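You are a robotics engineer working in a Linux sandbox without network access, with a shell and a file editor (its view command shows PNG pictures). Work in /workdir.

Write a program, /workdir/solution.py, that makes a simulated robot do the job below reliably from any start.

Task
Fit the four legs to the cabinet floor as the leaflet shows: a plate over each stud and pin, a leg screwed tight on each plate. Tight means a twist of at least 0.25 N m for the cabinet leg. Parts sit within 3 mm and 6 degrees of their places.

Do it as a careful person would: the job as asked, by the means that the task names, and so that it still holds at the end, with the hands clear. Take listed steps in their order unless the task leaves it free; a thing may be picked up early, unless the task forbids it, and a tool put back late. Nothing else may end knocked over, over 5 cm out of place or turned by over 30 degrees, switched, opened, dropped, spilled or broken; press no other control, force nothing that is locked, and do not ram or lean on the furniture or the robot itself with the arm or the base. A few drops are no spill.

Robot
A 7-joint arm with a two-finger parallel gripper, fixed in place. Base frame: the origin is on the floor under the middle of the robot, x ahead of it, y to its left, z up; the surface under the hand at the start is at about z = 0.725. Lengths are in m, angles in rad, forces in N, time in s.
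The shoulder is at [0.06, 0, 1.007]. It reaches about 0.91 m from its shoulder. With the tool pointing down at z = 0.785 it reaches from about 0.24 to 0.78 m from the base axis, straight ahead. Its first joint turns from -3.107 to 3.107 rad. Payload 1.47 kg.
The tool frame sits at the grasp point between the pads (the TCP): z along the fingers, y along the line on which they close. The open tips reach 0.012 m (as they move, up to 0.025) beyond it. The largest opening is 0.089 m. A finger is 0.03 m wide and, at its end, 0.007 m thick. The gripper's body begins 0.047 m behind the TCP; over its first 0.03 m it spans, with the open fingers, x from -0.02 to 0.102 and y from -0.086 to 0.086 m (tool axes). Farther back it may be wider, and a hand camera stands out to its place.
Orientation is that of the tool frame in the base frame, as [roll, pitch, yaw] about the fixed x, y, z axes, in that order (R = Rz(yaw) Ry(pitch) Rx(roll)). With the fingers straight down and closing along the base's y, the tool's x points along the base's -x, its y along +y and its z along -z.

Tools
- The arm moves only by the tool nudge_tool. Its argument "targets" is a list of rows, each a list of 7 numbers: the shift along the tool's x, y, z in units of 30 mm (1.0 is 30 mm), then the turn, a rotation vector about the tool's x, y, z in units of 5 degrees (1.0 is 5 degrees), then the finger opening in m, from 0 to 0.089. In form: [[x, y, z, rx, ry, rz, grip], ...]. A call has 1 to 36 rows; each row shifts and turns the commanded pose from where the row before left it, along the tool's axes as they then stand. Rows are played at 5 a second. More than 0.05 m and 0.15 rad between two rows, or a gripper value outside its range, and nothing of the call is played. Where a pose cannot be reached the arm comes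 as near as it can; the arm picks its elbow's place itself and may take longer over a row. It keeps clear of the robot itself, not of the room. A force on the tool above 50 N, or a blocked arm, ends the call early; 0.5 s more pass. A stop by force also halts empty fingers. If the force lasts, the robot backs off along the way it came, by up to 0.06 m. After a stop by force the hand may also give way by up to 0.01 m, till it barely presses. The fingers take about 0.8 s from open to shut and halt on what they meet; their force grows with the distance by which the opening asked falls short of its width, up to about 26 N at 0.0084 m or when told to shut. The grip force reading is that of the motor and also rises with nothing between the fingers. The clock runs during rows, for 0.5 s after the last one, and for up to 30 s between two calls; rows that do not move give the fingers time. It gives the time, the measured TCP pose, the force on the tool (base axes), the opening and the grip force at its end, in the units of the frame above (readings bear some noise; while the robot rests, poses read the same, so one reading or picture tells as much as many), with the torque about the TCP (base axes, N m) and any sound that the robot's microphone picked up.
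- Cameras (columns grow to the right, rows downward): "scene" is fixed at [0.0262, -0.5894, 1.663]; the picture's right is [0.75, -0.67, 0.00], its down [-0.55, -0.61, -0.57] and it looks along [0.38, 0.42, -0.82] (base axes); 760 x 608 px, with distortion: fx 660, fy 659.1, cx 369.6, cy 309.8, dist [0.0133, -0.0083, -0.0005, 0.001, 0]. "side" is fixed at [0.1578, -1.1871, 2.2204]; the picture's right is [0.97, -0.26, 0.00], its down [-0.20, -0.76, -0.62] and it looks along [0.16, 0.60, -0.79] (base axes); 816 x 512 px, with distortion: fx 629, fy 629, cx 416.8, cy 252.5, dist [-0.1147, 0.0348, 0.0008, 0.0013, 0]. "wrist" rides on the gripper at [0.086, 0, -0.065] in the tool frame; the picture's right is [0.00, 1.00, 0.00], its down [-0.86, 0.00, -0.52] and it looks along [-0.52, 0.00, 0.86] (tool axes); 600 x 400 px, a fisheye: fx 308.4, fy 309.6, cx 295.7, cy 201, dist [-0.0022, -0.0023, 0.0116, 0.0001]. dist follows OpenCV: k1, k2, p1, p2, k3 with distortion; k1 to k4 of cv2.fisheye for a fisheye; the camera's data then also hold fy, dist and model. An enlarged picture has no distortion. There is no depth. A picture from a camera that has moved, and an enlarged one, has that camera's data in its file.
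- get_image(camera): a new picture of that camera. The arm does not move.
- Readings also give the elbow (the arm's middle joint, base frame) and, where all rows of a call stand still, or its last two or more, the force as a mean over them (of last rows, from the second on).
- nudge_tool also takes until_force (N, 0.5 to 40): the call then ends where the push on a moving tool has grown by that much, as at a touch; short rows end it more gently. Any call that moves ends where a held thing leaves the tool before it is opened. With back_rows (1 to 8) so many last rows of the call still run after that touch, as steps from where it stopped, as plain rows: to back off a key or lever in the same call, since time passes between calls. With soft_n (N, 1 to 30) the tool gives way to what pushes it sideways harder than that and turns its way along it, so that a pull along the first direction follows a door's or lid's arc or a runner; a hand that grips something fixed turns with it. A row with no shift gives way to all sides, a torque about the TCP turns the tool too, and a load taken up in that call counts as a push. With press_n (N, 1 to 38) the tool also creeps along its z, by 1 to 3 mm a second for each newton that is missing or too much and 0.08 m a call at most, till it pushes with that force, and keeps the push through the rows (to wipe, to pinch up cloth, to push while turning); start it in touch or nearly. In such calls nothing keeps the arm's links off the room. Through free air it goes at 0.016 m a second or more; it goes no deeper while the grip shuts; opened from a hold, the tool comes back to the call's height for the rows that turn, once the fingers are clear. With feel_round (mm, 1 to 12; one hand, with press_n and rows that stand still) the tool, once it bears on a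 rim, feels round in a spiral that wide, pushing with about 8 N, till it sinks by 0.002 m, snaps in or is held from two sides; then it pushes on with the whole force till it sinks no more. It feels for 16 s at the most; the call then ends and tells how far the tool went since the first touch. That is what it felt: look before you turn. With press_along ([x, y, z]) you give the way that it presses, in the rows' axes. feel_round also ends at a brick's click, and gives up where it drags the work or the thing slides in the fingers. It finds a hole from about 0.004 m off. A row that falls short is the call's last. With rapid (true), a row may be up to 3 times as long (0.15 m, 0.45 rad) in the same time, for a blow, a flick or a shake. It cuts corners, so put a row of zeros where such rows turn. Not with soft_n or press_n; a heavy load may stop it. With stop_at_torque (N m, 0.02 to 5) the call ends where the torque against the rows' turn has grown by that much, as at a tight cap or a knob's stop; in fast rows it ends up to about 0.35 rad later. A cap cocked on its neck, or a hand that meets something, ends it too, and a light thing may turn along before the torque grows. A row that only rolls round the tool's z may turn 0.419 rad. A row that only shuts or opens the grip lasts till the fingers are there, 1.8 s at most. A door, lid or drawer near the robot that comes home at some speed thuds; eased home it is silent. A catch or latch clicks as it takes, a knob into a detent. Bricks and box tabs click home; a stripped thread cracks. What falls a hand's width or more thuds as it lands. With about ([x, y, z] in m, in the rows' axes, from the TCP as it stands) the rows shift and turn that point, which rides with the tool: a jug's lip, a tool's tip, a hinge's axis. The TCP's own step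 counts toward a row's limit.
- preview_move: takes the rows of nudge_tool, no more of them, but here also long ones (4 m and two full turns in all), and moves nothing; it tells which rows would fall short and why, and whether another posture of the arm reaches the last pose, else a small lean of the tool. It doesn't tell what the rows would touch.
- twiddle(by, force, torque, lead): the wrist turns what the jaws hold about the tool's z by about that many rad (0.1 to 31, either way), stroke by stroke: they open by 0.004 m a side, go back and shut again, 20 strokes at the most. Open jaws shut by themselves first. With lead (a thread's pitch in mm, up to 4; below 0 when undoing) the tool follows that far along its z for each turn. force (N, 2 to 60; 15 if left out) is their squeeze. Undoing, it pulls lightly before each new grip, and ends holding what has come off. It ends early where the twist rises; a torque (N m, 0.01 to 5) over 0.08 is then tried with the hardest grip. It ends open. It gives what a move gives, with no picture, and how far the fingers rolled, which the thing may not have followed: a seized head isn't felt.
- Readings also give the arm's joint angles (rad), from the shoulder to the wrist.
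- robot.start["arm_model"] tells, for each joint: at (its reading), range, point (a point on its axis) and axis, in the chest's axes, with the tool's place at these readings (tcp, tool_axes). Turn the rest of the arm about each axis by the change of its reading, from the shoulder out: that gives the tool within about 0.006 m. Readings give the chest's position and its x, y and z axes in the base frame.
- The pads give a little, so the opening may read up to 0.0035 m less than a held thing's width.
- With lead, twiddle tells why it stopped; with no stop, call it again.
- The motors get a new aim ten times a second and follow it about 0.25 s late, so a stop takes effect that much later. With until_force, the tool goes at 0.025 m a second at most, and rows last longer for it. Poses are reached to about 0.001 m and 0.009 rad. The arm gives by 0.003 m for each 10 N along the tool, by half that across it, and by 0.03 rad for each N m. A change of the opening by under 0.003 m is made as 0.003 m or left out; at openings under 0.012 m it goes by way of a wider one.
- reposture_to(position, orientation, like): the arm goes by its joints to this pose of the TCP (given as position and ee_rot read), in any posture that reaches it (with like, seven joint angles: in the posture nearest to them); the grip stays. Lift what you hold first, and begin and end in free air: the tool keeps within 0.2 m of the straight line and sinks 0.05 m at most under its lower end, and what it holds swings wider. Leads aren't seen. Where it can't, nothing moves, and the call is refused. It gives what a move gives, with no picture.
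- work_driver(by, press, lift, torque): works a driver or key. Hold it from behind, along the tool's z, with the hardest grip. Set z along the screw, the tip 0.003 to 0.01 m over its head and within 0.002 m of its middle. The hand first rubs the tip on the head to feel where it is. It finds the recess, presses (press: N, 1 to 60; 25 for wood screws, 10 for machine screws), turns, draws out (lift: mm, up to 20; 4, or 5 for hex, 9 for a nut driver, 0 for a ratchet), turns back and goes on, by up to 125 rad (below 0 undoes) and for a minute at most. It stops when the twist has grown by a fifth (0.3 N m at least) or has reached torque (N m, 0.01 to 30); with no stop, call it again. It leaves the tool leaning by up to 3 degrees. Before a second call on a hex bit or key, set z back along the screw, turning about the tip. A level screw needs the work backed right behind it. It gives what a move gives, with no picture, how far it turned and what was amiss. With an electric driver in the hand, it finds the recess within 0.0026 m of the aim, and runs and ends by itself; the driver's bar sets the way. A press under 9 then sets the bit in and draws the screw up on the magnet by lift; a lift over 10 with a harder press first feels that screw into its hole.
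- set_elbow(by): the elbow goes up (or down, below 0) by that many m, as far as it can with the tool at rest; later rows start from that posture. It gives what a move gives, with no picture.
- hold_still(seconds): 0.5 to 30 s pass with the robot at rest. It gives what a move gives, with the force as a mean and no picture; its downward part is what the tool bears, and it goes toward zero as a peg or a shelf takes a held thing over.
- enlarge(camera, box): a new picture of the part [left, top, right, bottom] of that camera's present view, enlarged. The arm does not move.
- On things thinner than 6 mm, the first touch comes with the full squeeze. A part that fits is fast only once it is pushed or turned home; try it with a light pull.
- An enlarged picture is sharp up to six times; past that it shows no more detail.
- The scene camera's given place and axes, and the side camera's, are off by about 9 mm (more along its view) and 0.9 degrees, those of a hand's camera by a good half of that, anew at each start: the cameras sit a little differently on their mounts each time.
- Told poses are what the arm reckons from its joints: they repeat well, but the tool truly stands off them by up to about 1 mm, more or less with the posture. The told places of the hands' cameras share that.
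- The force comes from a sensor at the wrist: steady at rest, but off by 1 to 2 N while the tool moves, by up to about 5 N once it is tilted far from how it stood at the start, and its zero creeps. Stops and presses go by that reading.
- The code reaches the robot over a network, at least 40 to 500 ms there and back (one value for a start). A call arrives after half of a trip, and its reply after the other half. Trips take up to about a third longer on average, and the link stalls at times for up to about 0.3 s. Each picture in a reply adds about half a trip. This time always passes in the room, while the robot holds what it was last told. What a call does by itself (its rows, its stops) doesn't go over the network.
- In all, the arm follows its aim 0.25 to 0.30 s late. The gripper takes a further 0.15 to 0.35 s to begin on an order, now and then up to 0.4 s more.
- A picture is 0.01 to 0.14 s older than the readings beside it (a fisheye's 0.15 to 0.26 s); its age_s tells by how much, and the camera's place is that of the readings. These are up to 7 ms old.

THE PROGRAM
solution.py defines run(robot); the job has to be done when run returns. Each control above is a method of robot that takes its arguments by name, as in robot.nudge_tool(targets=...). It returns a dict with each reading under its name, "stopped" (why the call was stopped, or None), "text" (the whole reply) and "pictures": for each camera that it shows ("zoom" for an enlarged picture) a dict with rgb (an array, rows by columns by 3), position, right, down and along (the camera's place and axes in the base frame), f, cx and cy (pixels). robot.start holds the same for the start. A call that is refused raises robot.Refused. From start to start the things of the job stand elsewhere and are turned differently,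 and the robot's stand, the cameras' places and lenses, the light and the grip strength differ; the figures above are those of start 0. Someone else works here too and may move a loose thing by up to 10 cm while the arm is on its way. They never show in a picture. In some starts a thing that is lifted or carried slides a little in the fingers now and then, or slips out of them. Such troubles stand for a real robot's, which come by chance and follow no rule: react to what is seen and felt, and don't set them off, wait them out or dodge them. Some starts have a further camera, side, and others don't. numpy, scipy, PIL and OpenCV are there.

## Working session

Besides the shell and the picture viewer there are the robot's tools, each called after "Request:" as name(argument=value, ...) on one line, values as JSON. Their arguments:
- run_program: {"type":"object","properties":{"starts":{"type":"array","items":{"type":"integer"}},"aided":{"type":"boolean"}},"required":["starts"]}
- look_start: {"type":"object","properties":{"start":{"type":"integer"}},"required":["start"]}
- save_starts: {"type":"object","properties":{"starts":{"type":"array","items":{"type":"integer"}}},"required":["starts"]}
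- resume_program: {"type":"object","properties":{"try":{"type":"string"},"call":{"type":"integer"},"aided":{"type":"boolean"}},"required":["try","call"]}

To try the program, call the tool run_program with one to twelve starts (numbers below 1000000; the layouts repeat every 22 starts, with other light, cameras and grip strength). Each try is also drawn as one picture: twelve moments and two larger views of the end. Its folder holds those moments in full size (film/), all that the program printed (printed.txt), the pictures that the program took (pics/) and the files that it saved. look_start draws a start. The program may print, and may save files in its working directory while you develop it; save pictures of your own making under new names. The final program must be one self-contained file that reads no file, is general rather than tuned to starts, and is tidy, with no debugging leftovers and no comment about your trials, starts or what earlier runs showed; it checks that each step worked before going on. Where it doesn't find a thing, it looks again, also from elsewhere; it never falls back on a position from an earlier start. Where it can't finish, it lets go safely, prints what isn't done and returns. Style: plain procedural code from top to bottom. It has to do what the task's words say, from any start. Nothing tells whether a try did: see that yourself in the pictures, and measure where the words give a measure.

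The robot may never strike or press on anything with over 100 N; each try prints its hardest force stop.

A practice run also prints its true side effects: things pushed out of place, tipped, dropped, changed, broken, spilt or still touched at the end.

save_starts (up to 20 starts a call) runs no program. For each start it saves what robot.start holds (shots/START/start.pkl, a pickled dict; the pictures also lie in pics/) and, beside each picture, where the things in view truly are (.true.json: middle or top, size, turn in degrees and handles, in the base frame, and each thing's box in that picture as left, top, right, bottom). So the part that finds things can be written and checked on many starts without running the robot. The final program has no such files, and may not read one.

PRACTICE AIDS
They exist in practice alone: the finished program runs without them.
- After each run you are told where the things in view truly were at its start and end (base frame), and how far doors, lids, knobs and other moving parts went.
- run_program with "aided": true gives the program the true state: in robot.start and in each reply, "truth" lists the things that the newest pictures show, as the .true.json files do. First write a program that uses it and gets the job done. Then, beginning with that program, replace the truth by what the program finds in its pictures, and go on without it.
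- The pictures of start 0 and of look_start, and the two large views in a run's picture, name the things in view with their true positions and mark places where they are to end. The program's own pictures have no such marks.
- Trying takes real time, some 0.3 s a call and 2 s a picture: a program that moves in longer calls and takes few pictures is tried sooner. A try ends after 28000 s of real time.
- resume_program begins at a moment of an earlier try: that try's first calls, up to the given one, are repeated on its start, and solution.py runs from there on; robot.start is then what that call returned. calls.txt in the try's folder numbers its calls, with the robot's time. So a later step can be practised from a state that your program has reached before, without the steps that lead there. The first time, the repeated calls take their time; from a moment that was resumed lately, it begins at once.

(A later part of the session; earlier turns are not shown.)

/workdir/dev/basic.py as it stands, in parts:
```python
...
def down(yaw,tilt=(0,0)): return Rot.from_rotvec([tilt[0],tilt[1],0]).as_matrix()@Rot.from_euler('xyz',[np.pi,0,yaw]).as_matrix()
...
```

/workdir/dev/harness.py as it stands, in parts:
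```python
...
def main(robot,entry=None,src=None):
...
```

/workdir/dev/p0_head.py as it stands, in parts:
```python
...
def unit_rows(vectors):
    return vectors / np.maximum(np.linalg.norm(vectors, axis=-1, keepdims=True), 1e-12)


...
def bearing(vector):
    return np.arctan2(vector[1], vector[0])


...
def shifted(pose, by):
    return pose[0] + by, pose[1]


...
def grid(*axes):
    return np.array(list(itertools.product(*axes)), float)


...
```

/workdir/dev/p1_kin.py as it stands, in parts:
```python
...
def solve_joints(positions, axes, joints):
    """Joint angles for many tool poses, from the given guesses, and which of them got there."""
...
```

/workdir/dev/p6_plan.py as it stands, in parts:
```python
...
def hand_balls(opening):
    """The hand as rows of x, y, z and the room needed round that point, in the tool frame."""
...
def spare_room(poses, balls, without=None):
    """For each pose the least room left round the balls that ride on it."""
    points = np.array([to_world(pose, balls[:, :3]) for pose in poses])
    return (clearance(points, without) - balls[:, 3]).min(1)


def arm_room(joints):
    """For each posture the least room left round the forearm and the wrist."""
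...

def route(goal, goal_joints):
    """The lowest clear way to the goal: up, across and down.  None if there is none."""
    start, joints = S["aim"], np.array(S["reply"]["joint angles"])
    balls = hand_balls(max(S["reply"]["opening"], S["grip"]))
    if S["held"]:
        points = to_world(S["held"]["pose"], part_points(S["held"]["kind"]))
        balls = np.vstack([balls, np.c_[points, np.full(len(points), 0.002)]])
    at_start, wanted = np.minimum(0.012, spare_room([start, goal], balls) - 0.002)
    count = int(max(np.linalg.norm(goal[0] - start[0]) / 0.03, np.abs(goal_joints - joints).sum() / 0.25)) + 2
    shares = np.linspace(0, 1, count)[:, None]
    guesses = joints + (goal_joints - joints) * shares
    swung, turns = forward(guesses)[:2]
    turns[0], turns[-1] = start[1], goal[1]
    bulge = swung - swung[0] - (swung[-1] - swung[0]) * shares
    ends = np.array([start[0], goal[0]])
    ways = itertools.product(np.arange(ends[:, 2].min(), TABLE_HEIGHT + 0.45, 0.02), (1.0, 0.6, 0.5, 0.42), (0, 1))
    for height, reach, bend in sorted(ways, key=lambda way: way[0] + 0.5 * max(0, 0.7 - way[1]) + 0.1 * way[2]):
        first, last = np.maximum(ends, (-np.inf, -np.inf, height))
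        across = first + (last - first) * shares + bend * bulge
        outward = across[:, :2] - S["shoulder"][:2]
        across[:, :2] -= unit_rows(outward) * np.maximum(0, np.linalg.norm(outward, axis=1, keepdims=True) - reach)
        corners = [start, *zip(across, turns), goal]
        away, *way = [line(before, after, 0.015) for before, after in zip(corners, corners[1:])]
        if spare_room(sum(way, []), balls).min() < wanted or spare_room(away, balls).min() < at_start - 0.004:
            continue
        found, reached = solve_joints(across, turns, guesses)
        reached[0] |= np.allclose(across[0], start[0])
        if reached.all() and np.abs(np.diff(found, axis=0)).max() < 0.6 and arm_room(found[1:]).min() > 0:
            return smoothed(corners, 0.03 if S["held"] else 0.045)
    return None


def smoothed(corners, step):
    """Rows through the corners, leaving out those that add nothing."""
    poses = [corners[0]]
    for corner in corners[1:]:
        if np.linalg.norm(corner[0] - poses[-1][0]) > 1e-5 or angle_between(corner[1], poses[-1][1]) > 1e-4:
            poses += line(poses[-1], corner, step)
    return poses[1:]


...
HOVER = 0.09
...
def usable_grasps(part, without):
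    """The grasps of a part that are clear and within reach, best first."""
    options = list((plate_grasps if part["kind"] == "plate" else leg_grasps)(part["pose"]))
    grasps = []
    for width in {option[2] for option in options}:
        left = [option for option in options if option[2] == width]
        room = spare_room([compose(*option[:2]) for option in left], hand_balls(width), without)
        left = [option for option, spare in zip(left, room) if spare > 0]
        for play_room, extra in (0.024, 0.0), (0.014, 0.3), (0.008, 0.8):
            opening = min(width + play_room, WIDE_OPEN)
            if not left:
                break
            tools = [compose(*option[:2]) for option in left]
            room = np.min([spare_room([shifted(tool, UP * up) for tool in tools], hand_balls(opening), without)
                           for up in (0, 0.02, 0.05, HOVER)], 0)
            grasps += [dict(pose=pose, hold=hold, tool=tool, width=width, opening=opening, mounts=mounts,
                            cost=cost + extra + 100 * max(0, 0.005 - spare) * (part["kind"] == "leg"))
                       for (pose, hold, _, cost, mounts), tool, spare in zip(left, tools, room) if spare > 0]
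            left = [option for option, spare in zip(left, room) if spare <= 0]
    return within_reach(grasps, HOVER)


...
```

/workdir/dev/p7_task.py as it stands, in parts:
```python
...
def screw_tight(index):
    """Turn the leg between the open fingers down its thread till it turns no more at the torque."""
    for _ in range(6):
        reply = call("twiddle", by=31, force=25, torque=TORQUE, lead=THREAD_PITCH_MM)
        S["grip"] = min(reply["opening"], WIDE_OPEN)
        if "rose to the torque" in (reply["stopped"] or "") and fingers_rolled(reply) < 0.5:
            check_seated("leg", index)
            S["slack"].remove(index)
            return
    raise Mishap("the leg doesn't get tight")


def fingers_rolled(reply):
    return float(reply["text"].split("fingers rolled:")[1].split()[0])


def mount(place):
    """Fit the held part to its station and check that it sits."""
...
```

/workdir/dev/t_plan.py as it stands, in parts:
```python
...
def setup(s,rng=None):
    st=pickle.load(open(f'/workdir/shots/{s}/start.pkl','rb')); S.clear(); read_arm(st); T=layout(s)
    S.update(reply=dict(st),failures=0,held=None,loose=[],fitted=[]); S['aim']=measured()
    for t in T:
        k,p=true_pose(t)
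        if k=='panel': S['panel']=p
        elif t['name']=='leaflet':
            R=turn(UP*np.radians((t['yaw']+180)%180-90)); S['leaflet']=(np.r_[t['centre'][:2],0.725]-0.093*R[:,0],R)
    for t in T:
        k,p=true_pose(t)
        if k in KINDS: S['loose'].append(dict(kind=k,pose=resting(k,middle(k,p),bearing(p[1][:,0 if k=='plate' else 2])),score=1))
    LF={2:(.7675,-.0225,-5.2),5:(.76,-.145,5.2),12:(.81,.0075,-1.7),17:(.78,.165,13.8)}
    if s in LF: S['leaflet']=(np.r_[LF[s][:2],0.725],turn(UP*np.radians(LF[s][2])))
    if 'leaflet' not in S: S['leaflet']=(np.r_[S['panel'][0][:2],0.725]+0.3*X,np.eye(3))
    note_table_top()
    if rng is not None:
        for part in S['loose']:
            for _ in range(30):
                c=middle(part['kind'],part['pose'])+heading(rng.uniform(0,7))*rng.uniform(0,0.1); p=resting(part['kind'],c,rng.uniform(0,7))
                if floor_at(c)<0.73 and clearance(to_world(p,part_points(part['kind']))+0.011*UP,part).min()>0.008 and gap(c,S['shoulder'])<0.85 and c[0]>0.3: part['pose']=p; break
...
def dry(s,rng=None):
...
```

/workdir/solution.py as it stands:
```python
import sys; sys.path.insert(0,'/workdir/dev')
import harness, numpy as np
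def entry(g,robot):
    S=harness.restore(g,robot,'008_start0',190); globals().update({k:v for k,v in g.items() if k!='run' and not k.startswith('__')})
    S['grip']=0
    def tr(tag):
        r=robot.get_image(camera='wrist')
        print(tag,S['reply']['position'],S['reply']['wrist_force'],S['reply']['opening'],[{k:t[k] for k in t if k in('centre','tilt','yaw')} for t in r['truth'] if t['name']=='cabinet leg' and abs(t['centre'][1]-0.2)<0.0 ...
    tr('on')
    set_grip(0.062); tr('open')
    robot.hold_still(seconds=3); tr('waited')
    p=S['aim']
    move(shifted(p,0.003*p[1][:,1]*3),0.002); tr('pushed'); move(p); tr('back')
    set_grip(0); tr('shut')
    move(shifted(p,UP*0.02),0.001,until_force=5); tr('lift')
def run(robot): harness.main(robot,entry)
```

```bash
cd /workdir; python - <<'E'
f='/workdir/dev/p7_task.py'
s=open(f).read()
s=s.replace('fingers_rolled(reply) < 0.5','reply["fingers rolled"] < 0.5').replace('''def fingers_rolled(reply):
    return float(reply["text"].split("fingers rolled:")[1].split()[0])


''','')
open(f,'w').write(s)
E
grep -h "twiddle" runs/008_*/notes.txt | sed -E 's/.*(rose|\]  \[).*rolled: ([0-9.-]+).*strokes: ([0-9]+).*/\1 \2 \3/' | awk '{printf "%s; ",$0} END{print ""}' | sed 's/\]  \[/no/g'
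sed -i 's/S.update(reply=dict(st),failures=0,held=None,loose=\[\],fitted=\[\])/S.update(reply=dict(st),failures=0,held=None,loose=[],fitted=[],slack=[],grip=0.0)/' dev/t_plan.py
cd dev; export OMP_NUM_THREADS=1 OPENBLAS_NUM_THREADS=1; (python t_plan.py q 0 1 2 3 4 5 6 7 8 9 > /tmp/a.txt 2>&1 &  python t_plan.py q 10 11 12 13 14 15 16 17 18 19 > /tmp/b.txt 2>&1; wait); cat /tmp/a.txt /tmp/b.txt | cut -c1-300
```

```text
no 19.373 7; rose 5.393 4; rose 0.0 2; no 19.722 7; rose 5.219 4; rose 0.0 2; no 17.802 7; rose 7.295 5; rose 0.0 2; no 17.279 7; rose 7.714 5; rose 0.349 2; no 16.581 6; rose 8.587 5; rose 0.0 2; no 17.453 7; rose 7.61 5; rose 0.017 2; no 17.453 7; rose 7.54 5; rose 0.0 2; no 17.977 7; rose 7.173 5; rose 0.0 2; no 20.246 7; rose 4.957 4; rose 0.0 2; no 19.024 7; rose 5.393 4; rose 0.0 2; no 17.453 7; rose 7.645 5; rose 0.0 2; no 17.628 7; rose 7.645 5; rose 0.297 2; no 20.071 7; rose 4.939 4; rose 0.0 2; no 18.675 7; rose 6.336 5; rose 0.0 2; no 20.071 7; rose 4.939 4; rose 0.0 2; no 19.548 7; rose 5.393 4; rose 0.0 2; no 18.326 7; rose 6.842 5; rose 0.0 2; no 20.071 7; rose 4.939 4; rose 0.0 2; no 17.453 7; rose 7.47 5; rose 0.105 2; no 17.977 7; rose 7.191 5; rose 1.449 3; no 17.977 7; rose 7.47 5; rose 0.0 2; no 16.581 6; rose 8.535 5; rose 0.0 2; no 16.406 6; rose 8.692 5; rose 0.0 2; no 17.104 6; rose 8.081 5; rose 0.0 2; no 18.151 7; rose 7.069 5; rose 0.017 2; no 18.85 7; rose 6.336 5; rose 0.017 2; no 17.802 6; rose 7.226 5; rose 0.017 2; no 18.151 7; rose 7.173 5; rose 0.0 2; no 18.675 7; rose 6.615 5; rose 0.017 2; no 19.024 7; rose 5.986 5; rose 0.017 2; no 20.246 7; rose 4.939 4; rose 0.0 2; 
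0 p>s p>s p>s p>l p>s l>u l>s l>l l>u l>s l>u l>s l>u l>s 14s
1 p>s p>s p>s p>s l>u l>s l>u l>s l>l l>u l>s l>l l>u l>s 14s
2 p>s p>s p>s p>l p>s l>l l>u l>s l>u l>s l>u l>s l>l l>u l>s 15s
3 p>s p>s p>s FAIL no route [ True] from [ 0.5847 -0.1991  0.8028] q [-0.36  0.51 -0.    1.85  0.    0.78 -2.07] to [0.7153 0.2493 0.8398] q [0.36 1.   0.   0.88 0.   1.25 0.71] [('plate', [0.7, 0.25, 0.73]), ('plate', [0.38, -0.4, 0.73]), ('leg', [0.43, 0.41, 0.75]), ('leg', [0.55, -0.5, 0.75]), ('
4 p>s p>s p>s p>s l>u l>s l>u l>s l>l l>u l>s l>l l>u l>s 14s
5 p>s p>s p>s p>l p>s l>u l>s l>l l>u l>s l>u l>s l>u l>s 14s
6 p>s p>s p>s p>s l>u l>s l>l l>u l>s l>u l>s l>l l>u l>s 14s
7 p>s p>s p>s p>s l>u l>s l>u l>s l>l l>u l>s l>l l>u l>s 14s
8 p>s p>s p>l p>s p>s l>u l>s l>u l>s l>u l>s l>l l>u l>s 12s
9 p>s p>s p>s p>s l>u l>s l>u l>s l>u l>s l>l l>u l>s 12s
10 p>s p>s p>s p>s l>u l>s l>u l>s l>u l>s l>l l>u l>s 12s
11 p>s p>s p>s p>l p>s l>l l>u l>s l>l l>u l>s l>u l>s l>l l>u l>s 17s
12 p>s p>s p>s p>l p>s l>l l>u l>s l>u l>s l>u l>s l>u l>s 13s
13 p>s p>s p>s p>s l>u l>s l>l l>u l>s l>u l>s l>l l>u l>s 14s
14 p>s p>s p>s p>l p>s l>u l>s l>u l>s l>u l>s l>l l>u l>s 13s
15 p>s p>s p>l p>s p>s l>u l>s l>u l>s l>u l>s l>l l>u l>s 14s
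16 p>s p>s p>s p>l p>s l>u l>s l>u l>s l>u l>s l>u l>s 11s
17 p>s p>s p>l p>s p>s l>u l>s l>u l>s l>l l>u l>s l>u l>s 12s
18 p>s p>s p>s p>l p>s l>u l>s l>u l>s l>u l>s l>u l>s 10s
19 p>s p>s p>s p>s l>u l>s l>u l>s l>l l>u l>s l>u l>s 12s
```

```bash
cd /workdir/dev; cat > /tmp/r3.py <<'E'
import sys; sys.path.insert(0,'/workdir/dev')
import t_plan, ds
from t_plan import *
G=ds.__dict__
r0=G['route']; last=[]
def r(goal,q):
    w=r0(goal,q)
    if w is None: last[:]=[goal,q]
    return w
t_plan.route=r
print(dry(3)[0][-1][:100])
goal,goal_joints=last
print('leaflet',S['leaflet'][0],np.degrees(bearing(S['leaflet'][1][:,0])),'goal x',goal[1][:,0],'start x',S['aim'][1][:,0])
import inspect
src=open('/workdir/dev/p6_plan.py').read(); src=src[src.index('def route('):src.index('def smoothed')]
src=src.replace("        if spare_room(sum(way, []), balls).min() < wanted or","        R=spare_room(sum(way, []), balls); f,rc=solve_joints(across, turns, guesses); print(round(height,2),reach,bend,round(R.min(),3),R.argmin(),len(R),round(spare_room(away, balls).min(),3),rc.astype(int).sum(),len(rc),np.abs(np.diff(f,axis=0)).max().round(2),arm_room(f[1:]).min().round(3)) if round(height*50)%4==0 else 0\n        if spare_room(sum(way, []), balls).min() < wanted or").replace("    count =","    print(at_start,wanted)\n    count =")
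exec(src,G); G['route'](goal,goal_joints)
E
export OMP_NUM_THREADS=1; python /tmp/r3.py
```

```text
FAIL no route [ True] from [ 0.5847 -0.1991  0.8028] q [-0.36  0.51 -0.    1.85  0.    0.78 -2.07] t
leaflet [ 0.6917 -0.0493  0.725 ] 7.0 goal x [ 0.9397 -0.342   0.    ] start x [-0.1392  0.9903  0.    ]
0.012 0.003500464421212277
0.8 1.0 0 -0.051 33 45 0.026 23 23 0.14 0.085
0.8 0.6 0 -0.016 29 50 0.026 23 23 0.13 0.128
0.88 1.0 0 -0.036 36 47 0.034 23 23 0.17 0.122
0.8 1.0 1 -0.083 31 45 0.026 23 23 0.13 0.066
0.8 0.5 0 -0.006 47 52 0.011 23 23 0.13 0.199
0.88 0.6 0 -0.003 47 51 0.034 23 23 0.13 0.172
0.8 0.42 0 -0.005 45 50 0.011 23 23 0.13 0.199
0.8 0.6 1 -0.015 29 51 0.026 23 23 0.13 0.13
0.96 1.0 0 0.006 47 53 0.035 22 23 0.22 0.185
0.88 1.0 1 -0.063 34 47 0.034 23 23 0.13 0.108
0.88 0.5 0 -0.004 48 52 0.028 23 23 0.13 0.255
0.8 0.5 1 -0.006 53 58 0.011 23 23 0.13 0.2
0.96 0.6 0 -0.001 50 54 0.035 23 23 0.13 0.241
0.88 0.42 0 -0.005 46 50 0.022 23 23 0.13 0.278
0.88 0.6 1 -0.003 48 52 0.034 23 23 0.13 0.174
0.8 0.42 1 -0.005 36 41 0.011 23 23 0.13 0.2
1.04 1.0 0 0.006 52 58 0.035 19 23 0.17 0.203
0.96 1.0 1 0.006 47 53 0.035 20 23 0.13 0.169
0.96 0.5 0 -0.003 50 54 0.031 23 23 0.13 0.32
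0.88 0.5 1 -0.004 54 58 0.028 23 23 0.13 0.256
1.04 0.6 0 0.0 54 59 0.035 23 23 0.13 0.241
0.96 0.42 0 -0.004 48 52 0.027 23 23 0.13 0.358
0.96 0.6 1 -0.001 51 55 0.035 23 23 0.13 0.237
0.88 0.42 1 -0.005 37 41 0.022 23 23 0.13 0.278
1.12 1.0 0 0.006 57 63 0.035 14 23 0.15 0.231
1.04 1.0 1 0.006 52 58 0.035 13 23 0.13 0.181
1.04 0.5 0 -0.002 54 58 0.033 23 23 0.13 0.337
0.96 0.5 1 -0.003 56 60 0.031 23 23 0.13 0.322
1.12 0.6 0 0.001 59 64 0.035 23 23 0.13 0.241
1.04 0.42 0 -0.003 51 55 0.029 23 23 0.13 0.417
1.04 0.6 1 0.0 55 60 0.035 23 23 0.13 0.237
0.96 0.42 1 -0.004 39 43 0.027 23 23 0.13 0.358
1.12 1.0 1 0.006 57 63 0.035 6 23 0.15 0.213
1.12 0.5 0 -0.0 58 62 0.033 23 23 0.13 0.337
1.04 0.5 1 -0.002 60 64 0.033 23 23 0.13 0.337
1.12 0.42 0 -0.002 54 58 0.031 23 23 0.13 0.417
1.12 0.6 1 0.001 60 65 0.035 23 23 0.13 0.237
1.04 0.42 1 -0.003 42 46 0.029 23 23 0.13 0.417
1.12 0.5 1 -0.0 64 68 0.033 23 23 0.13 0.337
1.12 0.42 1 -0.002 45 49 0.031 23 23 0.13 0.417
```

```bash
cd /workdir; python - <<'E'
def sub(f,a,b):
    s=open(f).read(); assert s.count(a)==1,(f,a,s.count(a)); open(f,'w').write(s.replace(a,b))
f='/workdir/dev/p6_plan.py'
sub(f,'''    ways = itertools.product(np.arange(ends[:, 2].min(), TABLE_HEIGHT + 0.45, 0.02), (1.0, 0.6, 0.5, 0.42), (0, 1))
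    for height, reach, bend in sorted(ways, key=lambda way: way[0] + 0.5 * max(0, 0.7 - way[1]) + 0.1 * way[2]):
        first, last = np.maximum(ends, (-np.inf, -np.inf, height))
        across = first + (last - first) * shares + bend * bulge
        outward = across[:, :2] - S["shoulder"][:2]
        across[:, :2] -= unit_rows(outward) * np.maximum(0, np.linalg.norm(outward, axis=1, keepdims=True) - reach)
''','''    heights = np.arange(ends[:, 2].min(), TABLE_HEIGHT + 0.45, 0.02)
    for height, inward, wider, bend in sorted(grid(heights, (0, 0.25, 0.35, 0.43), (0, 0.07), (0, 1)),
                                              key=lambda way: way @ (1, 0.25, 1, 0.1)):
        first, last = np.maximum(ends, (-np.inf, -np.inf, height)) + wider * np.sign(ends) * Y
        across = first + (last - first) * shares + bend * bulge
        outward = (across - S["shoulder"]) * (1, 1, 0)
        across -= unit_rows(outward) * np.maximum(0, np.linalg.norm(outward, axis=1) + inward - 0.85)[:, None]
''')
sub(f,'''"""The lowest clear way to the goal: up, across and down.  None if there is none."""''','''"""The lowest clear way to the goal: up, across and down.  None if there is none.

    To get round the leaflet the way may be drawn inward, spread wider or bent as the joints swing.
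    """''')
sub(f,'''            room = np.min([spare_room([shifted(tool, UP * up) for tool in tools], hand_balls(opening), without)
                           for up in (0, 0.02, 0.05, HOVER)], 0)
            grasps += [dict(pose=pose, hold=hold, tool=tool, width=width, opening=opening, mounts=mounts,
                            cost=cost + extra + 100 * max(0, 0.005 - spare) * (part["kind"] == "leg"))
                       for (pose, hold, _, cost, mounts), tool, spare in zip(left, tools, room) if spare > 0]
''','''            rooms = [spare_room([shifted(tool, UP * up) for tool in tools], hand_balls(opening), without)
                     for up in (0, 0.02, 0.05, HOVER)]
            room = np.min(rooms, 0)
            cramp = 30 * np.maximum(0, 0.03 - rooms[-1]) + 100 * np.maximum(0, 0.005 - room) * (part["kind"] == "leg")
            grasps += [dict(pose=pose, hold=hold, tool=tools[i], width=width, opening=opening, mounts=mounts,
                            cost=cost + extra + cramp[i])
                       for i, (pose, hold, _, cost, mounts) in enumerate(left) if room[i] > 0]
''')
E
cd dev; export OMP_NUM_THREADS=1 OPENBLAS_NUM_THREADS=1; (python t_plan.py q 3 $(seq 20 39) > /tmp/a.txt 2>&1 &  python t_plan.py q $(seq 40 59) > /tmp/b.txt 2>&1; wait); cat /tmp/a.txt /tmp/b.txt | grep -E "FAIL|^3 |Error" | cut -c1-420; cat /tmp/a.txt /tmp/b.txt | wc -l
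```

```text
3 p>s p>s p>s p>s l>l l>u l>s l>u l>s l>u l>s l>u l>s 13s
47 p>s p>s p>l p>s p>s l>u l>s l>u FAIL no route [ True] from [0.4315 0.1834 0.8845] q [ 0.46 -0.07  0.    2.37  0.    0.84  0.35] to [ 0.4585 -0.3205  0.8544] q [-1.04  0.26  0.12  2.56 -0.72 -0.5  -0.1 ] [('leg', [0.46, -0.5, 0.75]), ('leg', [0.51, -0.33, 0.75]), ('leg', [0.66, 0.43, 0.75])] 10s
41
```

```bash
cd /workdir; cat > /tmp/r3.py <<'E'
import sys; sys.path.insert(0,'/workdir/dev')
import t_plan, ds
from t_plan import *
G=ds.__dict__
r0=G['route']; last=[]
def r(goal,q):
    w=r0(goal,q)
    if w is None: last[:]=[goal,q]
    return w
t_plan.route=r
s=int(sys.argv[1])
print(dry(s%20,np.random.default_rng(s))[0][-1][:100])
goal,goal_joints=last
print('leaflet',S['leaflet'][0],np.degrees(bearing(S['leaflet'][1][:,0])),'goal x',goal[1][:,0],goal[1][:,2],'start x',S['aim'][1][:,0])
src=open('/workdir/dev/p6_plan.py').read(); src=src[src.index('def route('):src.index('def smoothed')]
src=src.replace("        if spare_room(sum(way, []), balls).min() < wanted or","        R=spare_room(sum(way, []), balls); f,rc=solve_joints(across, turns, guesses); print(round(height,2),inward,bend,round(R.min(),3),R.argmin(),len(R),round(spare_room(away, balls).min(),3),rc.astype(int).sum(),len(rc),np.abs(np.diff(f,axis=0)).max().round(2),arm_room(f[1:]).min().round(3)) if round(height*50)%4==0 and not wider and not inward else 0\n        if spare_room(sum(way, []), balls).min() < wanted or").replace("    count =","    print(at_start,wanted)\n    count =")
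exec(src,G); G['route'](goal,goal_joints)
E
export OMP_NUM_THREADS=1; python /tmp/r3.py 47; wc -l dev/p[0-9]_*.py | tail -1
```

```text
FAIL no route [ True] from [0.4315 0.1834 0.8845] q [ 0.46 -0.07  0.    2.37  0.    0.84  0.35] to [
leaflet [ 0.7177 -0.0323  0.725 ] 7.0 goal x [0.7513 0.0597 0.6573] [ 0.6426 -0.2932 -0.7079] start x [ 0.9945  0.1045 -0.    ]
0.012 0.012
0.87 0.0 0.0 0.006 4 40 0.015 20 20 1.16 0.197
0.95 0.0 0.0 0.053 44 45 0.027 20 20 2.35 0.301
0.87 0.0 1.0 0.001 4 49 0.015 20 20 0.39 0.197
1.03 0.0 0.0 0.053 50 51 0.028 20 20 2.77 0.377
0.95 0.0 1.0 0.053 53 54 0.027 20 20 3.31 0.276
1.11 0.0 0.0 0.053 55 56 0.027 20 20 2.62 0.451
1.03 0.0 1.0 0.053 59 60 0.028 20 20 3.0 0.354
1.11 0.0 1.0 0.053 64 65 0.027 20 20 3.1 0.433
 1476 total
```

```bash
cd /workdir; cat > dev/stub.py <<'E'
import sys; sys.path.insert(0,'/workdir/dev')
import harness
def run(robot): harness.main(robot)
E
cp dev/stub.py solution.py; cat dev/p[0-9]_*.py > /tmp/all.py; python -m pyflakes /tmp/all.py 2>&1 | head; python -c "
import ast,builtins
src=open('/tmp/all.py').read(); t=ast.parse(src); g={}; exec(src,g)
names={n.id for n in ast.walk(t) if isinstance(n,ast.Name) and isinstance(n.ctx,ast.Load)}
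stored={n.id for n in ast.walk(t) if isinstance(n,ast.Name) and isinstance(n.ctx,ast.Store)}|{a.arg for n in ast.walk(t) if isinstance(n,ast.arguments) for a in n.args+([n.vararg] if n.vararg else [])+([n.kwarg] if n.kwarg else [])}|{n.name for n in ast.walk(t) if isinstance(n,(ast.FunctionDef,ast.ExceptHandler))}
print('undefined',names-stored-set(g)-set(dir(builtins)))
print('unused',[k for k in g if k not in names and not k.startswith('__')])
"; df -h /workdir | tail -1; du -sh runs
```

```text
python3.13: No module named pyflakes
undefined set()
unused ['minimize']
/dev/vda        252G  2.6G   79G   4% /
1.2G	runs
```

Request:
run_program(starts=[1,3,4,7,8,11])

```text
start 1: the program ran to its end; ended at 1189 s after 353 calls; force stops 0; side effects: none; picture: runs/010_start1/film.png
truly, at the start (base frame, m): cabinet floor panel middle [0.504, -0.025, 0.747], turned -91.0 degrees; leg plate middle [0.571, 0.29, 0.731], turned 96.0 degrees; leg plate middle [0.48, 0.277, 0.731], turned 7.0 degrees; leg plate middle [0.393, -0.335, 0.731], turned 108.0 degrees; leg plate middle [0.629, -0.402, 0.731], turned -38.0 degrees; cabinet leg middle [0.697, 0.403, 0.749], turned 49.0 degrees; cabinet leg middle [0.393, -0.492, 0.749], turned 121.0 degrees; cabinet leg middle [0.762, -0.405, 0.749], turned 123.0 degrees; cabinet leg middle [0.391, 0.337, 0.749], turned -123.0 degrees; leaflet middle [0.804, 0.099, 0.858], turned -103.0 degrees
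truly, at the end (base frame, m): cabinet floor panel middle [0.504, -0.029, 0.747], turned -91.0 degrees; leg plate middle [0.58, 0.175, 0.749], turned 89.0 degrees; leg plate middle [0.436, 0.177, 0.749], turned 89.0 degrees; leg plate middle [0.429, -0.233, 0.749], turned -91.0 degrees; leg plate middle [0.573, -0.235, 0.749], turned -91.0 degrees; cabinet leg middle [0.579, 0.16, 0.805], turned -107.0 degrees; cabinet leg middle [0.429, -0.218, 0.805], turned -160.0 degrees; cabinet leg middle [0.573, -0.22, 0.805], turned -174.0 degrees; cabinet leg middle [0.435, 0.162, 0.805], turned -92.0 degrees
[165] Trouble: a leg isn't where it was.
[353] All four legs are fitted and tight.

start 3: the program ran to its end; ended at 1098 s after 327 calls; force stops 0; side effects: none; picture: runs/010_start3/film.png
truly, at the start (base frame, m): cabinet floor panel middle [0.487, -0.021, 0.747], turned -82.0 degrees; leg plate middle [0.7, 0.252, 0.731], turned 170.0 degrees; leg plate middle [0.429, 0.281, 0.731], turned -176.0 degrees; leg plate middle [0.385, -0.399, 0.731], turned 30.0 degrees; leg plate middle [0.575, -0.346, 0.731], turned -159.0 degrees; cabinet leg middle [0.433, 0.414, 0.749], turned 89.0 degrees; cabinet leg middle [0.555, -0.5, 0.749], turned -51.0 degrees; cabinet leg middle [0.729, -0.354, 0.749], turned 167.0 degrees; cabinet leg middle [0.57, 0.398, 0.749], turned 93.0 degrees; leaflet middle [0.784, -0.038, 0.858], turned -83.0 degrees
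truly, at the end (base frame, m): cabinet floor panel middle [0.487, -0.02, 0.747], turned -82.0 degrees; leg plate middle [0.387, 0.174, 0.749], turned 98.0 degrees; leg plate middle [0.53, 0.193, 0.749], turned 98.0 degrees; leg plate middle [0.444, -0.233, 0.749], turned -82.0 degrees; leg plate middle [0.586, -0.214, 0.749], turned -82.0 degrees; cabinet leg middle [0.39, 0.158, 0.805], turned -81.0 degrees; cabinet leg middle [0.442, -0.218, 0.805], turned 70.0 degrees; cabinet leg middle [0.584, -0.198, 0.805], turned 95.0 degrees; cabinet leg middle [0.532, 0.178, 0.805], turned -77.0 degrees; leaflet middle [0.784, -0.038, 0.858], turned -83.0 degrees
[327] All four legs are fitted and tight.

start 4: the program ran to its end; ended at 1217 s after 380 calls; force stops 0; side effects: none; picture: runs/010_start4/film.png
truly, at the start (base frame, m): cabinet floor panel middle [0.499, -0.014, 0.747], turned -92.0 degrees; leg plate middle [0.756, 0.158, 0.731], turned 9.0 degrees; leg plate middle [0.475, 0.429, 0.731], turned 156.0 degrees; leg plate middle [0.389, -0.328, 0.731], turned 61.0 degrees; leg plate middle [0.501, -0.35, 0.731], turned -172.0 degrees; cabinet leg middle [0.495, 0.296, 0.749], turned -163.0 degrees; cabinet leg middle [0.465, -0.462, 0.749], turned 107.0 degrees; cabinet leg middle [0.7, -0.466, 0.749], turned 159.0 degrees; cabinet leg middle [0.603, 0.342, 0.749], turned -84.0 degrees
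truly, at the end (base frame, m): cabinet floor panel middle [0.498, -0.014, 0.747], turned -92.0 degrees; leg plate middle [0.578, 0.188, 0.749], turned 88.0 degrees; leg plate middle [0.434, 0.193, 0.749], turned 88.0 degrees; leg plate middle [0.418, -0.217, 0.749], turned -92.0 degrees; leg plate middle [0.562, -0.222, 0.749], turned -92.0 degrees; cabinet leg middle [0.434, 0.178, 0.805], turned -114.0 degrees; cabinet leg middle [0.419, -0.201, 0.805], turned 40.0 degrees; cabinet leg middle [0.563, -0.207, 0.805], turned -95.0 degrees; cabinet leg middle [0.577, 0.173, 0.805], turned -56.0 degrees; leaflet middle [0.831, -0.132, 0.858], turned -89.0 degrees
[29] Trouble: a plate slipped out of the fingers.
[48] Trouble: a plate slipped out of the fingers.
[142] Trouble: a leg isn't where it was.
[273] Trouble: a leg slipped out of the fingers.
[380] All four legs are fitted and tight.

start 7: the program ran to its end; ended at 1053 s after 302 calls; force stops 0; side effects: none; picture: runs/010_start7/film.png
truly, at the start (base frame, m): cabinet floor panel middle [0.523, 0.002, 0.747], turned -84.0 degrees; leg plate middle [0.452, 0.46, 0.731], turned -97.0 degrees; leg plate middle [0.553, 0.315, 0.731], turned 175.0 degrees; leg plate middle [0.326, -0.303, 0.731], turned 169.0 degrees; leg plate middle [0.665, -0.343, 0.731], turned -74.0 degrees; cabinet leg middle [0.312, 0.374, 0.749], turned -134.0 degrees; cabinet leg middle [0.438, -0.434, 0.749], turned 134.0 degrees; cabinet leg middle [0.532, -0.314, 0.749], turned 18.0 degrees; cabinet leg middle [0.557, 0.431, 0.749], turned -142.0 degrees; leaflet middle [0.81, -0.021, 0.858], turned -83.0 degrees
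truly, at the end (base frame, m): cabinet floor panel middle [0.52, 0.002, 0.747], turned -83.0 degrees; leg plate middle [0.425, 0.197, 0.749], turned 97.0 degrees; leg plate middle [0.568, 0.214, 0.749], turned 97.0 degrees; leg plate middle [0.473, -0.21, 0.749], turned -83.0 degrees; leg plate middle [0.616, -0.194, 0.749], turned -83.0 degrees; cabinet leg middle [0.427, 0.182, 0.805], turned 71.0 degrees; cabinet leg middle [0.614, -0.178, 0.805], turned -87.0 degrees; cabinet leg middle [0.471, -0.195, 0.805], turned -104.0 degrees; cabinet leg middle [0.57, 0.199, 0.805], turned 108.0 degrees; leaflet middle [0.81, -0.021, 0.858], turned -83.0 degrees
[153] Trouble: a leg isn't where it was.
[302] All four legs are fitted and tight.

start 8: the program ran to its end; ended at 1008 s after 295 calls; force stops 0; side effects: none; picture: runs/010_start8/film.png
truly, at the start (base frame, m): cabinet floor panel middle [0.539, 0.125, 0.747], turned -85.0 degrees; leg plate middle [0.401, 0.435, 0.731], turned -142.0 degrees; leg plate middle [0.35, 0.553, 0.731], turned 174.0 degrees; leg plate middle [0.323, -0.089, 0.731], turned 172.0 degrees; leg plate middle [0.709, -0.196, 0.731], turned 16.0 degrees; cabinet leg middle [0.463, 0.586, 0.749], turned -98.0 degrees; cabinet leg middle [0.713, -0.314, 0.749], turned -51.0 degrees; cabinet leg middle [0.526, -0.222, 0.749], turned 151.0 degrees; cabinet leg middle [0.569, 0.533, 0.749], turned 105.0 degrees
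truly, at the end (base frame, m): cabinet floor panel middle [0.536, 0.125, 0.747], turned -85.0 degrees; leg plate middle [0.446, 0.323, 0.749], turned 95.0 degrees; leg plate middle [0.59, 0.336, 0.749], turned 95.0 degrees; leg plate middle [0.482, -0.086, 0.749], turned -85.0 degrees; leg plate middle [0.626, -0.074, 0.749], turned -85.0 degrees; cabinet leg middle [0.447, 0.308, 0.805], turned 90.0 degrees; cabinet leg middle [0.625, -0.058, 0.805], turned -132.0 degrees; cabinet leg middle [0.481, -0.071, 0.805], turned -86.0 degrees; cabinet leg middle [0.591, 0.32, 0.805], turned 115.0 degrees
[295] All four legs are fitted and tight.

start 11: the program ran to its end; ended at 1190 s after 359 calls; force stops 0; side effects: none; picture: runs/010_start11/film.png
truly, at the start (base frame, m): cabinet floor panel middle [0.462, 0.054, 0.747], turned -66.0 degrees; leg plate middle [0.632, 0.417, 0.731], turned -119.0 degrees; leg plate middle [0.344, 0.423, 0.731], turned -64.0 degrees; leg plate middle [0.363, -0.307, 0.731], turned 144.0 degrees; leg plate middle [0.501, -0.378, 0.731], turned 149.0 degrees; cabinet leg middle [0.516, 0.535, 0.749], turned -170.0 degrees; cabinet leg middle [0.519, -0.516, 0.749], turned -170.0 degrees; cabinet leg middle [0.666, -0.393, 0.749], turned 42.0 degrees; cabinet leg middle [0.489, 0.402, 0.749], turned -111.0 degrees; leaflet middle [0.795, -0.078, 0.858], turned -93.0 degrees
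truly, at the end (base frame, m): cabinet floor panel middle [0.461, 0.053, 0.747], turned -66.0 degrees; leg plate middle [0.312, 0.212, 0.749], turned 114.0 degrees; leg plate middle [0.444, 0.27, 0.749], turned 114.0 degrees; leg plate middle [0.479, -0.163, 0.749], turned -66.0 degrees; leg plate middle [0.61, -0.105, 0.749], turned -66.0 degrees; cabinet leg middle [0.318, 0.198, 0.805], turned -65.0 degrees; cabinet leg middle [0.604, -0.091, 0.805], turned -152.0 degrees; cabinet leg middle [0.472, -0.15, 0.805], turned 90.0 degrees; cabinet leg middle [0.45, 0.256, 0.805], turned -70.0 degrees; leaflet middle [0.795, -0.078, 0.858], turned -93.0 degrees
[32] Trouble: the fingers missed the plate.
[75] Trouble: a plate slipped out of the fingers.
[359] All four legs are fitted and tight.
```

View /workdir/runs/010_start4/film.png

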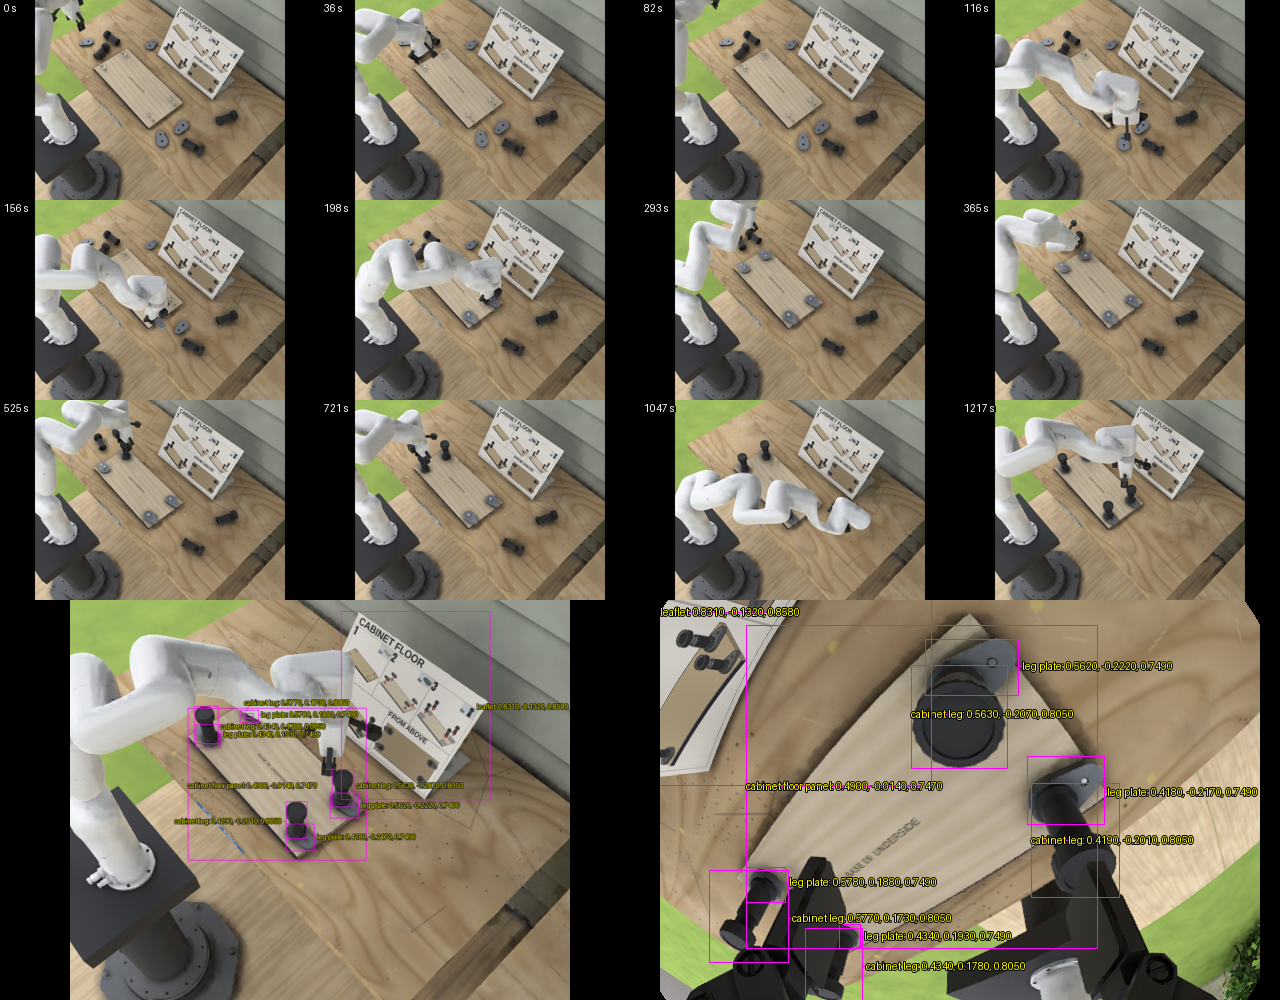

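```bash
cd /workdir; cat > dev/stats.py <<'E'
import sys,glob,re,numpy as np
np.set_printoptions(precision=2,suppress=True,linewidth=200)
def nums(s): return [float(x) for x in re.findall(r'-?\d+\.?\d*(?:e-?\d+)?',s)]
A={k:[] for k in('fit_plate','fit_leg','hand_plate','hand_leg','centre','left_plate','left_leg','pull','look','cal','twF','seatscore')}; tries=0; mounts=0
for pat in sys.argv[1:]:
  for d in sorted(glob.glob(f'/workdir/runs/{pat}*')):
    L=open(d+'/notes.txt').read().split('\n'); kind=None; M=[l for l in L if l.startswith('[') or 'twiddle' in l]
    for i,l in enumerate(M):
        b=l.split('] ',1)[1] if l.startswith('[') else l
        if b.startswith('next_move'): kind=b.split()[1]
        if b.startswith('> mount'): mounts+=1
        if b.startswith('see_fitted'):
            if 'None' in b: print(d[-12:],l)
            else: A['fit_'+kind].append(nums(b)[:5])
        if b.startswith('look_in_hand'):
            if 'False' in b: print(d[-12:],l)
            A['hand_'+kind].append(nums(b)[9:10])
        if b.startswith('centre_over'):
            tries+=1; A['centre'].append(nums(b)[:2])
            if i+2<len(M) and 'feel_to' in M[i+1]:
                A['left_'+kind].append(nums(M[i+1].split('] ',1)[1])[:3])
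                if kind=='leg' and 'feel_to' in M[i+2]: A['pull'].append(nums(M[i+2].split('] ',1)[1])[:1])
        if b.startswith('look_at_part') and 'None' not in b: A['look'].append([float(re.search(r' s(-?[\d.]+)',b).group(1))])
        if b.startswith('solve_mount'): A['cal'].append(nums(b)[:1])
        if b.startswith('see_seat') and 'None' not in b: A['seatscore'].append([min(float(x) for x in re.findall(r'float64\(([\d.]+)',b) or [1])])
print('mounts',mounts,'lowerings',tries)
for k,v in A.items():
    if v: v=np.array(v); print(k,len(v),'min',v.min(0),'mean',v.mean(0),'max',v.max(0))
E
python dev/stats.py 010
```

```text
mounts 48 lowerings 56
fit_plate 24 min [-1.   -0.8  -1.6   0.    0.74] mean [ 0.12  0.05 -0.69  0.01  0.77] max [0.7  0.7  0.8  0.02 0.78]
fit_leg 24 min [-3.2  -1.9  -2.5   0.    0.54] mean [-0.9  -0.1  -1.67  0.    0.61] max [1.1  3.1  0.7  0.   0.68]
hand_plate 36 min [0.76] mean [0.83] max [0.88]
hand_leg 66 min [0.09] mean [0.84] max [0.93]
centre 56 min [-0.5 -0.4] mean [0.06 0.02] max [0.5 0.4]
left_plate 29 min [ 2.6 -0.4 -1.5] mean [ 8.19  0.29 -0.06] max [30.2  1.1  1.4]
left_leg 27 min [ 9.4 -0.8 -1.2] mean [11.14 -0.21  0.04] max [18.5  0.7  0.9]
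pull 27 min [-8.] mean [-7.01] max [1.1]
look 91 min [0.58] mean [0.72] max [0.85]
cal 12 min [0.2] mean [0.54] max [0.91]
seatscore 56 min [0.52] mean [0.63] max [0.75]
```

```bash
cd /workdir; python - <<'E'
import glob,re
for d in sorted(glob.glob('runs/010*')):
    L=[l for l in open(d+'/notes.txt').read().split('\n') if l.startswith('[')]
    t='\n'.join(L)
    for blk in t.split('> mount')[1:]:
        blk=blk.split('PRINT')[0]
        if blk.count('centre_over')>1:
            print(d)
            for l in blk.split('\n'):
                if any(k in l for k in('see_seat','look_in','centre_over','feel_to')): print('  ',re.sub(r"np.float64|cpu[\d.]+|\{.*\}| \d+s",'',l)[:150])
    for l in L:
        if 'look_in_hand False' in l or 'solve_mount' in l or 'calibrate' in l: print(d[-8:],l[:140])
E
```

```text
runs/010_start1
   [109] see_seat [ 573.4 -215.1  743. ] rv[  0.   -0.  -90.7]  
   [111] look_in_hand True [-1.4 -0.5 24.7] x[-98.7 -16.    0. ] z[  -0.    -0.1 -100. ] found 0.81 
   [113] centre_over part off [ 0.1  0.3 32.8] lag [-0.  -0.1  0.1] 
   [114] feel_to left 30.1 xy [ 1.  -0.1] F[0.2, -0.2, -0.1] 
   [116] look_in_hand True [-1.4 -0.5 24.7] x[-98.7 -16.   -0.1] z[   0.1   -0.1 -100. ] found 0.81 
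   [118] see_seat [ 573.6 -214.9  743. ] rv[  0.   -0.  -90.7]  
   [120] look_in_hand True [-1.4 -0.5 24.7] x[-98.7 -16.    0. ] z[   0.    -0.1 -100. ] found 0.81 
   [123] centre_over part off [-0.   0.2 32.9] lag [ 0.1 -0.1 -0.2] 
   [124] feel_to left 30.2 xy [1. 0.] F[0.3, -0.2, 0.0] 
   [126] look_in_hand True [-1.4 -0.5 24.7] x[-98.7 -16.   -0. ] z[   0.     0.1 -100. ] found 0.80 
   [128] see_seat [ 573.2 -215.7  743. ] rv[  0.   -0.  -90.7]  
   [130] look_in_hand True [-1.4 -0.5 24.7] x[-98.7 -16.   -0.1] z[   0.1   -0.1 -100. ] found 0.82 
   [132] centre_over part off [ 0.4 -0.1 33. ] lag [-0.1  0.1  0. ] 
   [133] feel_to left 30.1 xy [ 1. -0.] F[0.1, -0.1, 0.2] 
   [135] look_in_hand True [-1.4 -0.5 24.7] x[-98.7 -16.   -0. ] z[   0.    -0.1 -100. ] found 0.81 
   [137] see_seat [ 573.8 -216.3  743. ] rv[  0.   -0.  -90.7]  
   [139] look_in_hand True [-1.4 -0.5 24.7] x[-98.7 -16.   -0.1] z[   0.1   -0.  -100. ] found 0.82 
   [141] centre_over part off [-0.4 -0.1 33. ] lag [0.1 0.  0. ] 
   [143] feel_to left 3.1 xy [ 0.3 -0.5] F[-0.6, -0.3, 4.9] 
0_start1 [31 111s] solve_mount misfit 0.28 [ 429.6 -214.4  743. ] rv[ -0.   -0.  -90.8] cpu0.0
0_start1 [31 111s] solve_mount misfit 0.20 [ 429.6 -214.4  743. ] rv[ -0.   -0.  -90.8] cpu0.0
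0_start1 [31 111s] calibrate True [ 4.3 -0.7  5.9  0.9  6.2  3.8] cpu2.9
_start11 [24 76s] solve_mount misfit 0.40 [450.2 257.7 743. ] rv[  0.   0. 114.] cpu0.0
_start11 [24 76s] solve_mount misfit 0.37 [450.2 257.7 743. ] rv[  0.   0. 114.] cpu0.0
_start11 [24 76s] calibrate True [ 2.2 -7.2  8.4  5.3  4.7 -5.8] cpu2.4
runs/010_start3
   [49] see_seat [ 583.8 -199.1  743. ] rv[ -0.   -0.  -81.4]  
   [51] look_in_hand True [-3.2 -0.6 27. ] x[-100.    -0.1   -0.1] z[   0.1   -0.6 -100. ] found 0.83 
   [53] centre_over part off [-0.4 -0.1 33.3] lag [ 0.2  0.  -0.2] 
   [54] feel_to left 29.8 xy [ 0.6 -0.4] F[0.2, -0.2, 0.1] 
   [56] look_in_hand True [-3.2 -0.6 26.9] x[-100.     0.    -0.1] z[   0.1   -0.5 -100. ] found 0.82 
   [58] see_seat [ 584.3 -199.6  743. ] rv[ -0.   -0.  -81.5]  
   [60] look_in_hand True [-3.2 -0.6 27. ] x[-100.    -0.    -0.1] z[   0.1   -0.5 -100. ] found 0.82 
   [62] centre_over part off [ 0.3  0.1 32.9] lag [-0.1 -0.1  0. ] 
   [64] feel_to left 2.6 xy [-0.2 -1.2] F[-2.2, -1.4, 4.5] 
runs/010_start3
   [77] see_seat [390.1 157.5 743. ] rv[-0.  0. 98.]  
   [79] look_in_hand True [-4.7 -0.5 26.3] x[-98.2  19.   -0.4] z[   0.2   -0.6 -100. ] found 0.88 
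   [81] centre_over part off [-0.1 -0.1 32.4] lag [0.1 0.1 0.3] 
   [82] feel_to left 28.4 xy [-0.1  0.9] F[-0.2, 0.2, 0.0] 
   [84] look_in_hand True [-4.7 -0.5 26.4] x[-98.2  18.9  -0.3] z[   0.2   -0.7 -100. ] found 0.87 
   [86] see_seat [389.5 157.3 743. ] rv[-0.   0.  98.1]  
   [88] look_in_hand True [-4.7 -0.5 26.3] x[-98.2  18.9  -0.3] z[   0.1   -0.8 -100. ] found 0.87 
   [91] centre_over part off [ 0.2 -0.1 32.9] lag [-0.1  0.1 -0.2] 
   [93] feel_to left 3.0 xy [0.1 1. ] F[-1.4, 2.3, 6.5] 
runs/010_start3
   [160] see_seat [ 584.4 -199.2  755. ] rv[ -0.   -0.  -81.7]  
   [162] look_in_hand True [-1.8 -0.4 95.1] x[-100.    -0.     0.3] z[  -0.3   -0.3 -100. ] found 0.92 
   [164] centre_over part off [ 0.4  0.2 21.1] lag [-0.3 -0.2 -0. ] 
   [165] feel_to left 16.7 xy [ 0.2 -0.6] F[0.2, 0.0, -0.6] 
   [166] feel_to left 0.5 xy [0.1 0.6] F[0.2, 0.1, -0.9] 
   [168] look_in_hand True [-2.6 -0.3 95.1] x[-100.     0.7   -0.8] z[   0.8   -0.4 -100. ] found 0.92 
   [170] see_seat [ 584.7 -199.   755. ] rv[ -0.   -0.  -81.7]  
   [172] look_in_hand True [-2.5 -0.4 95.1] x[-100.     1.    -0.7] z[   0.7   -0.4 -100. ] found 0.92 
   [177] centre_over part off [-0.1 -0.1 19.2] lag [ 0.1 -0.   0.2] 
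   [178] feel_to left 15.9 xy [-0.2 -0.5] F[0.0, 0.2, -0.7] 
   [179] feel_to left 1.1 xy [0.  0.6] F[0.2, 0.1, -0.5] 
   [181] look_in_hand True [-4.2 -0.1 95.1] x[-100.     1.    -2.8] z[   2.8   -0.7 -100. ] found 0.91 
   [183] see_seat [ 584.8 -198.7  755. ] rv[ -0.   -0.  -81.6]  
   [185] look_in_hand True [-4.2 -0.1 95.1] x[-100.     1.2   -2.7] z[   2.7   -0.6 -100. ] found 0.92 
   [187] centre_over part off [-0.3  0.1 20.6] lag [ 0.  -0.   0.2] 
   [188] feel_to left 18.5 xy [ 0.7 -0. ] F[-0.4, 0.0, 0.8] 
   [189] feel_to left 0.4 xy [-0.5  0.3] F[0.2, 0.1, -0.7] 
   [191] look_in_hand True [-4.2 -0.1 95.1] x[-100.     1.4   -2.8] z[   2.8   -0.6 -100. ] found 0.91 
   [193] see_seat [ 584.7 -198.7  755. ] rv[ -0.   -0.  -81.7]  
   [195] look_in_hand True [-4.2 -0.2 95.1] x[-100.     1.6   -2.8] z[   2.7   -0.6 -100. ] found 0.91 
   [197] centre_over part off [ 0.   0.3 21.1] lag [-0.1 -0.1 -0. ] 
   [198] feel_to left 9.6 xy [ 0.3 -0.3] F[0.1, -1.1, 0.2] 
   [199] feel_to left -8.0 xy [0. 0.] F[0.3, -1.0, 0.0] 
0_start3 [21 72s] solve_mount misfit 0.79 [ 442.1 -219.3  743. ] rv[  0.   0. -82.] cpu0.0
0_start3 [21 72s] solve_mount misfit 0.79 [ 442.1 -219.3  743. ] rv[  0.   0. -82.] cpu0.0
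0_start3 [21 73s] calibrate True [-4.6 -2.9 -3.1 -2.2  9.1  0.5] cpu2.5
0_start4 [20 70s] solve_mount misfit 0.43 [433.1 178.7 743. ] rv[ 0.   0.  88.1] cpu0.0
0_start4 [20 71s] solve_mount misfit 0.33 [433.1 178.7 743. ] rv[ 0.   0.  88.1] cpu0.0
0_start4 [20 71s] calibrate True [  0.1   1.3   2.6  -1.2  -5.4 -18.4] cpu2.5
0_start7 [21 73s] solve_mount misfit 0.91 [ 471.3 -194.3  743. ] rv[  0.    0.  -83.5] cpu0.0
0_start7 [21 74s] solve_mount misfit 0.89 [ 471.3 -194.3  743. ] rv[  0.    0.  -83.4] cpu0.0
0_start7 [21 74s] calibrate True [-2.2  3.4  4.3  5.1 -1.  -1.6] cpu2.3
0_start8 [22 73s] solve_mount misfit 0.53 [484.2 -70.8 743. ] rv[  0.    0.  -84.7] cpu0.0
0_start8 [22 73s] solve_mount misfit 0.51 [484.1 -70.8 743. ] rv[  0.    0.  -84.7] cpu0.0
0_start8 [22 73s] calibrate True [-0.8  5.2 -5.  -6.3  7.4  4.4] cpu2.4
```

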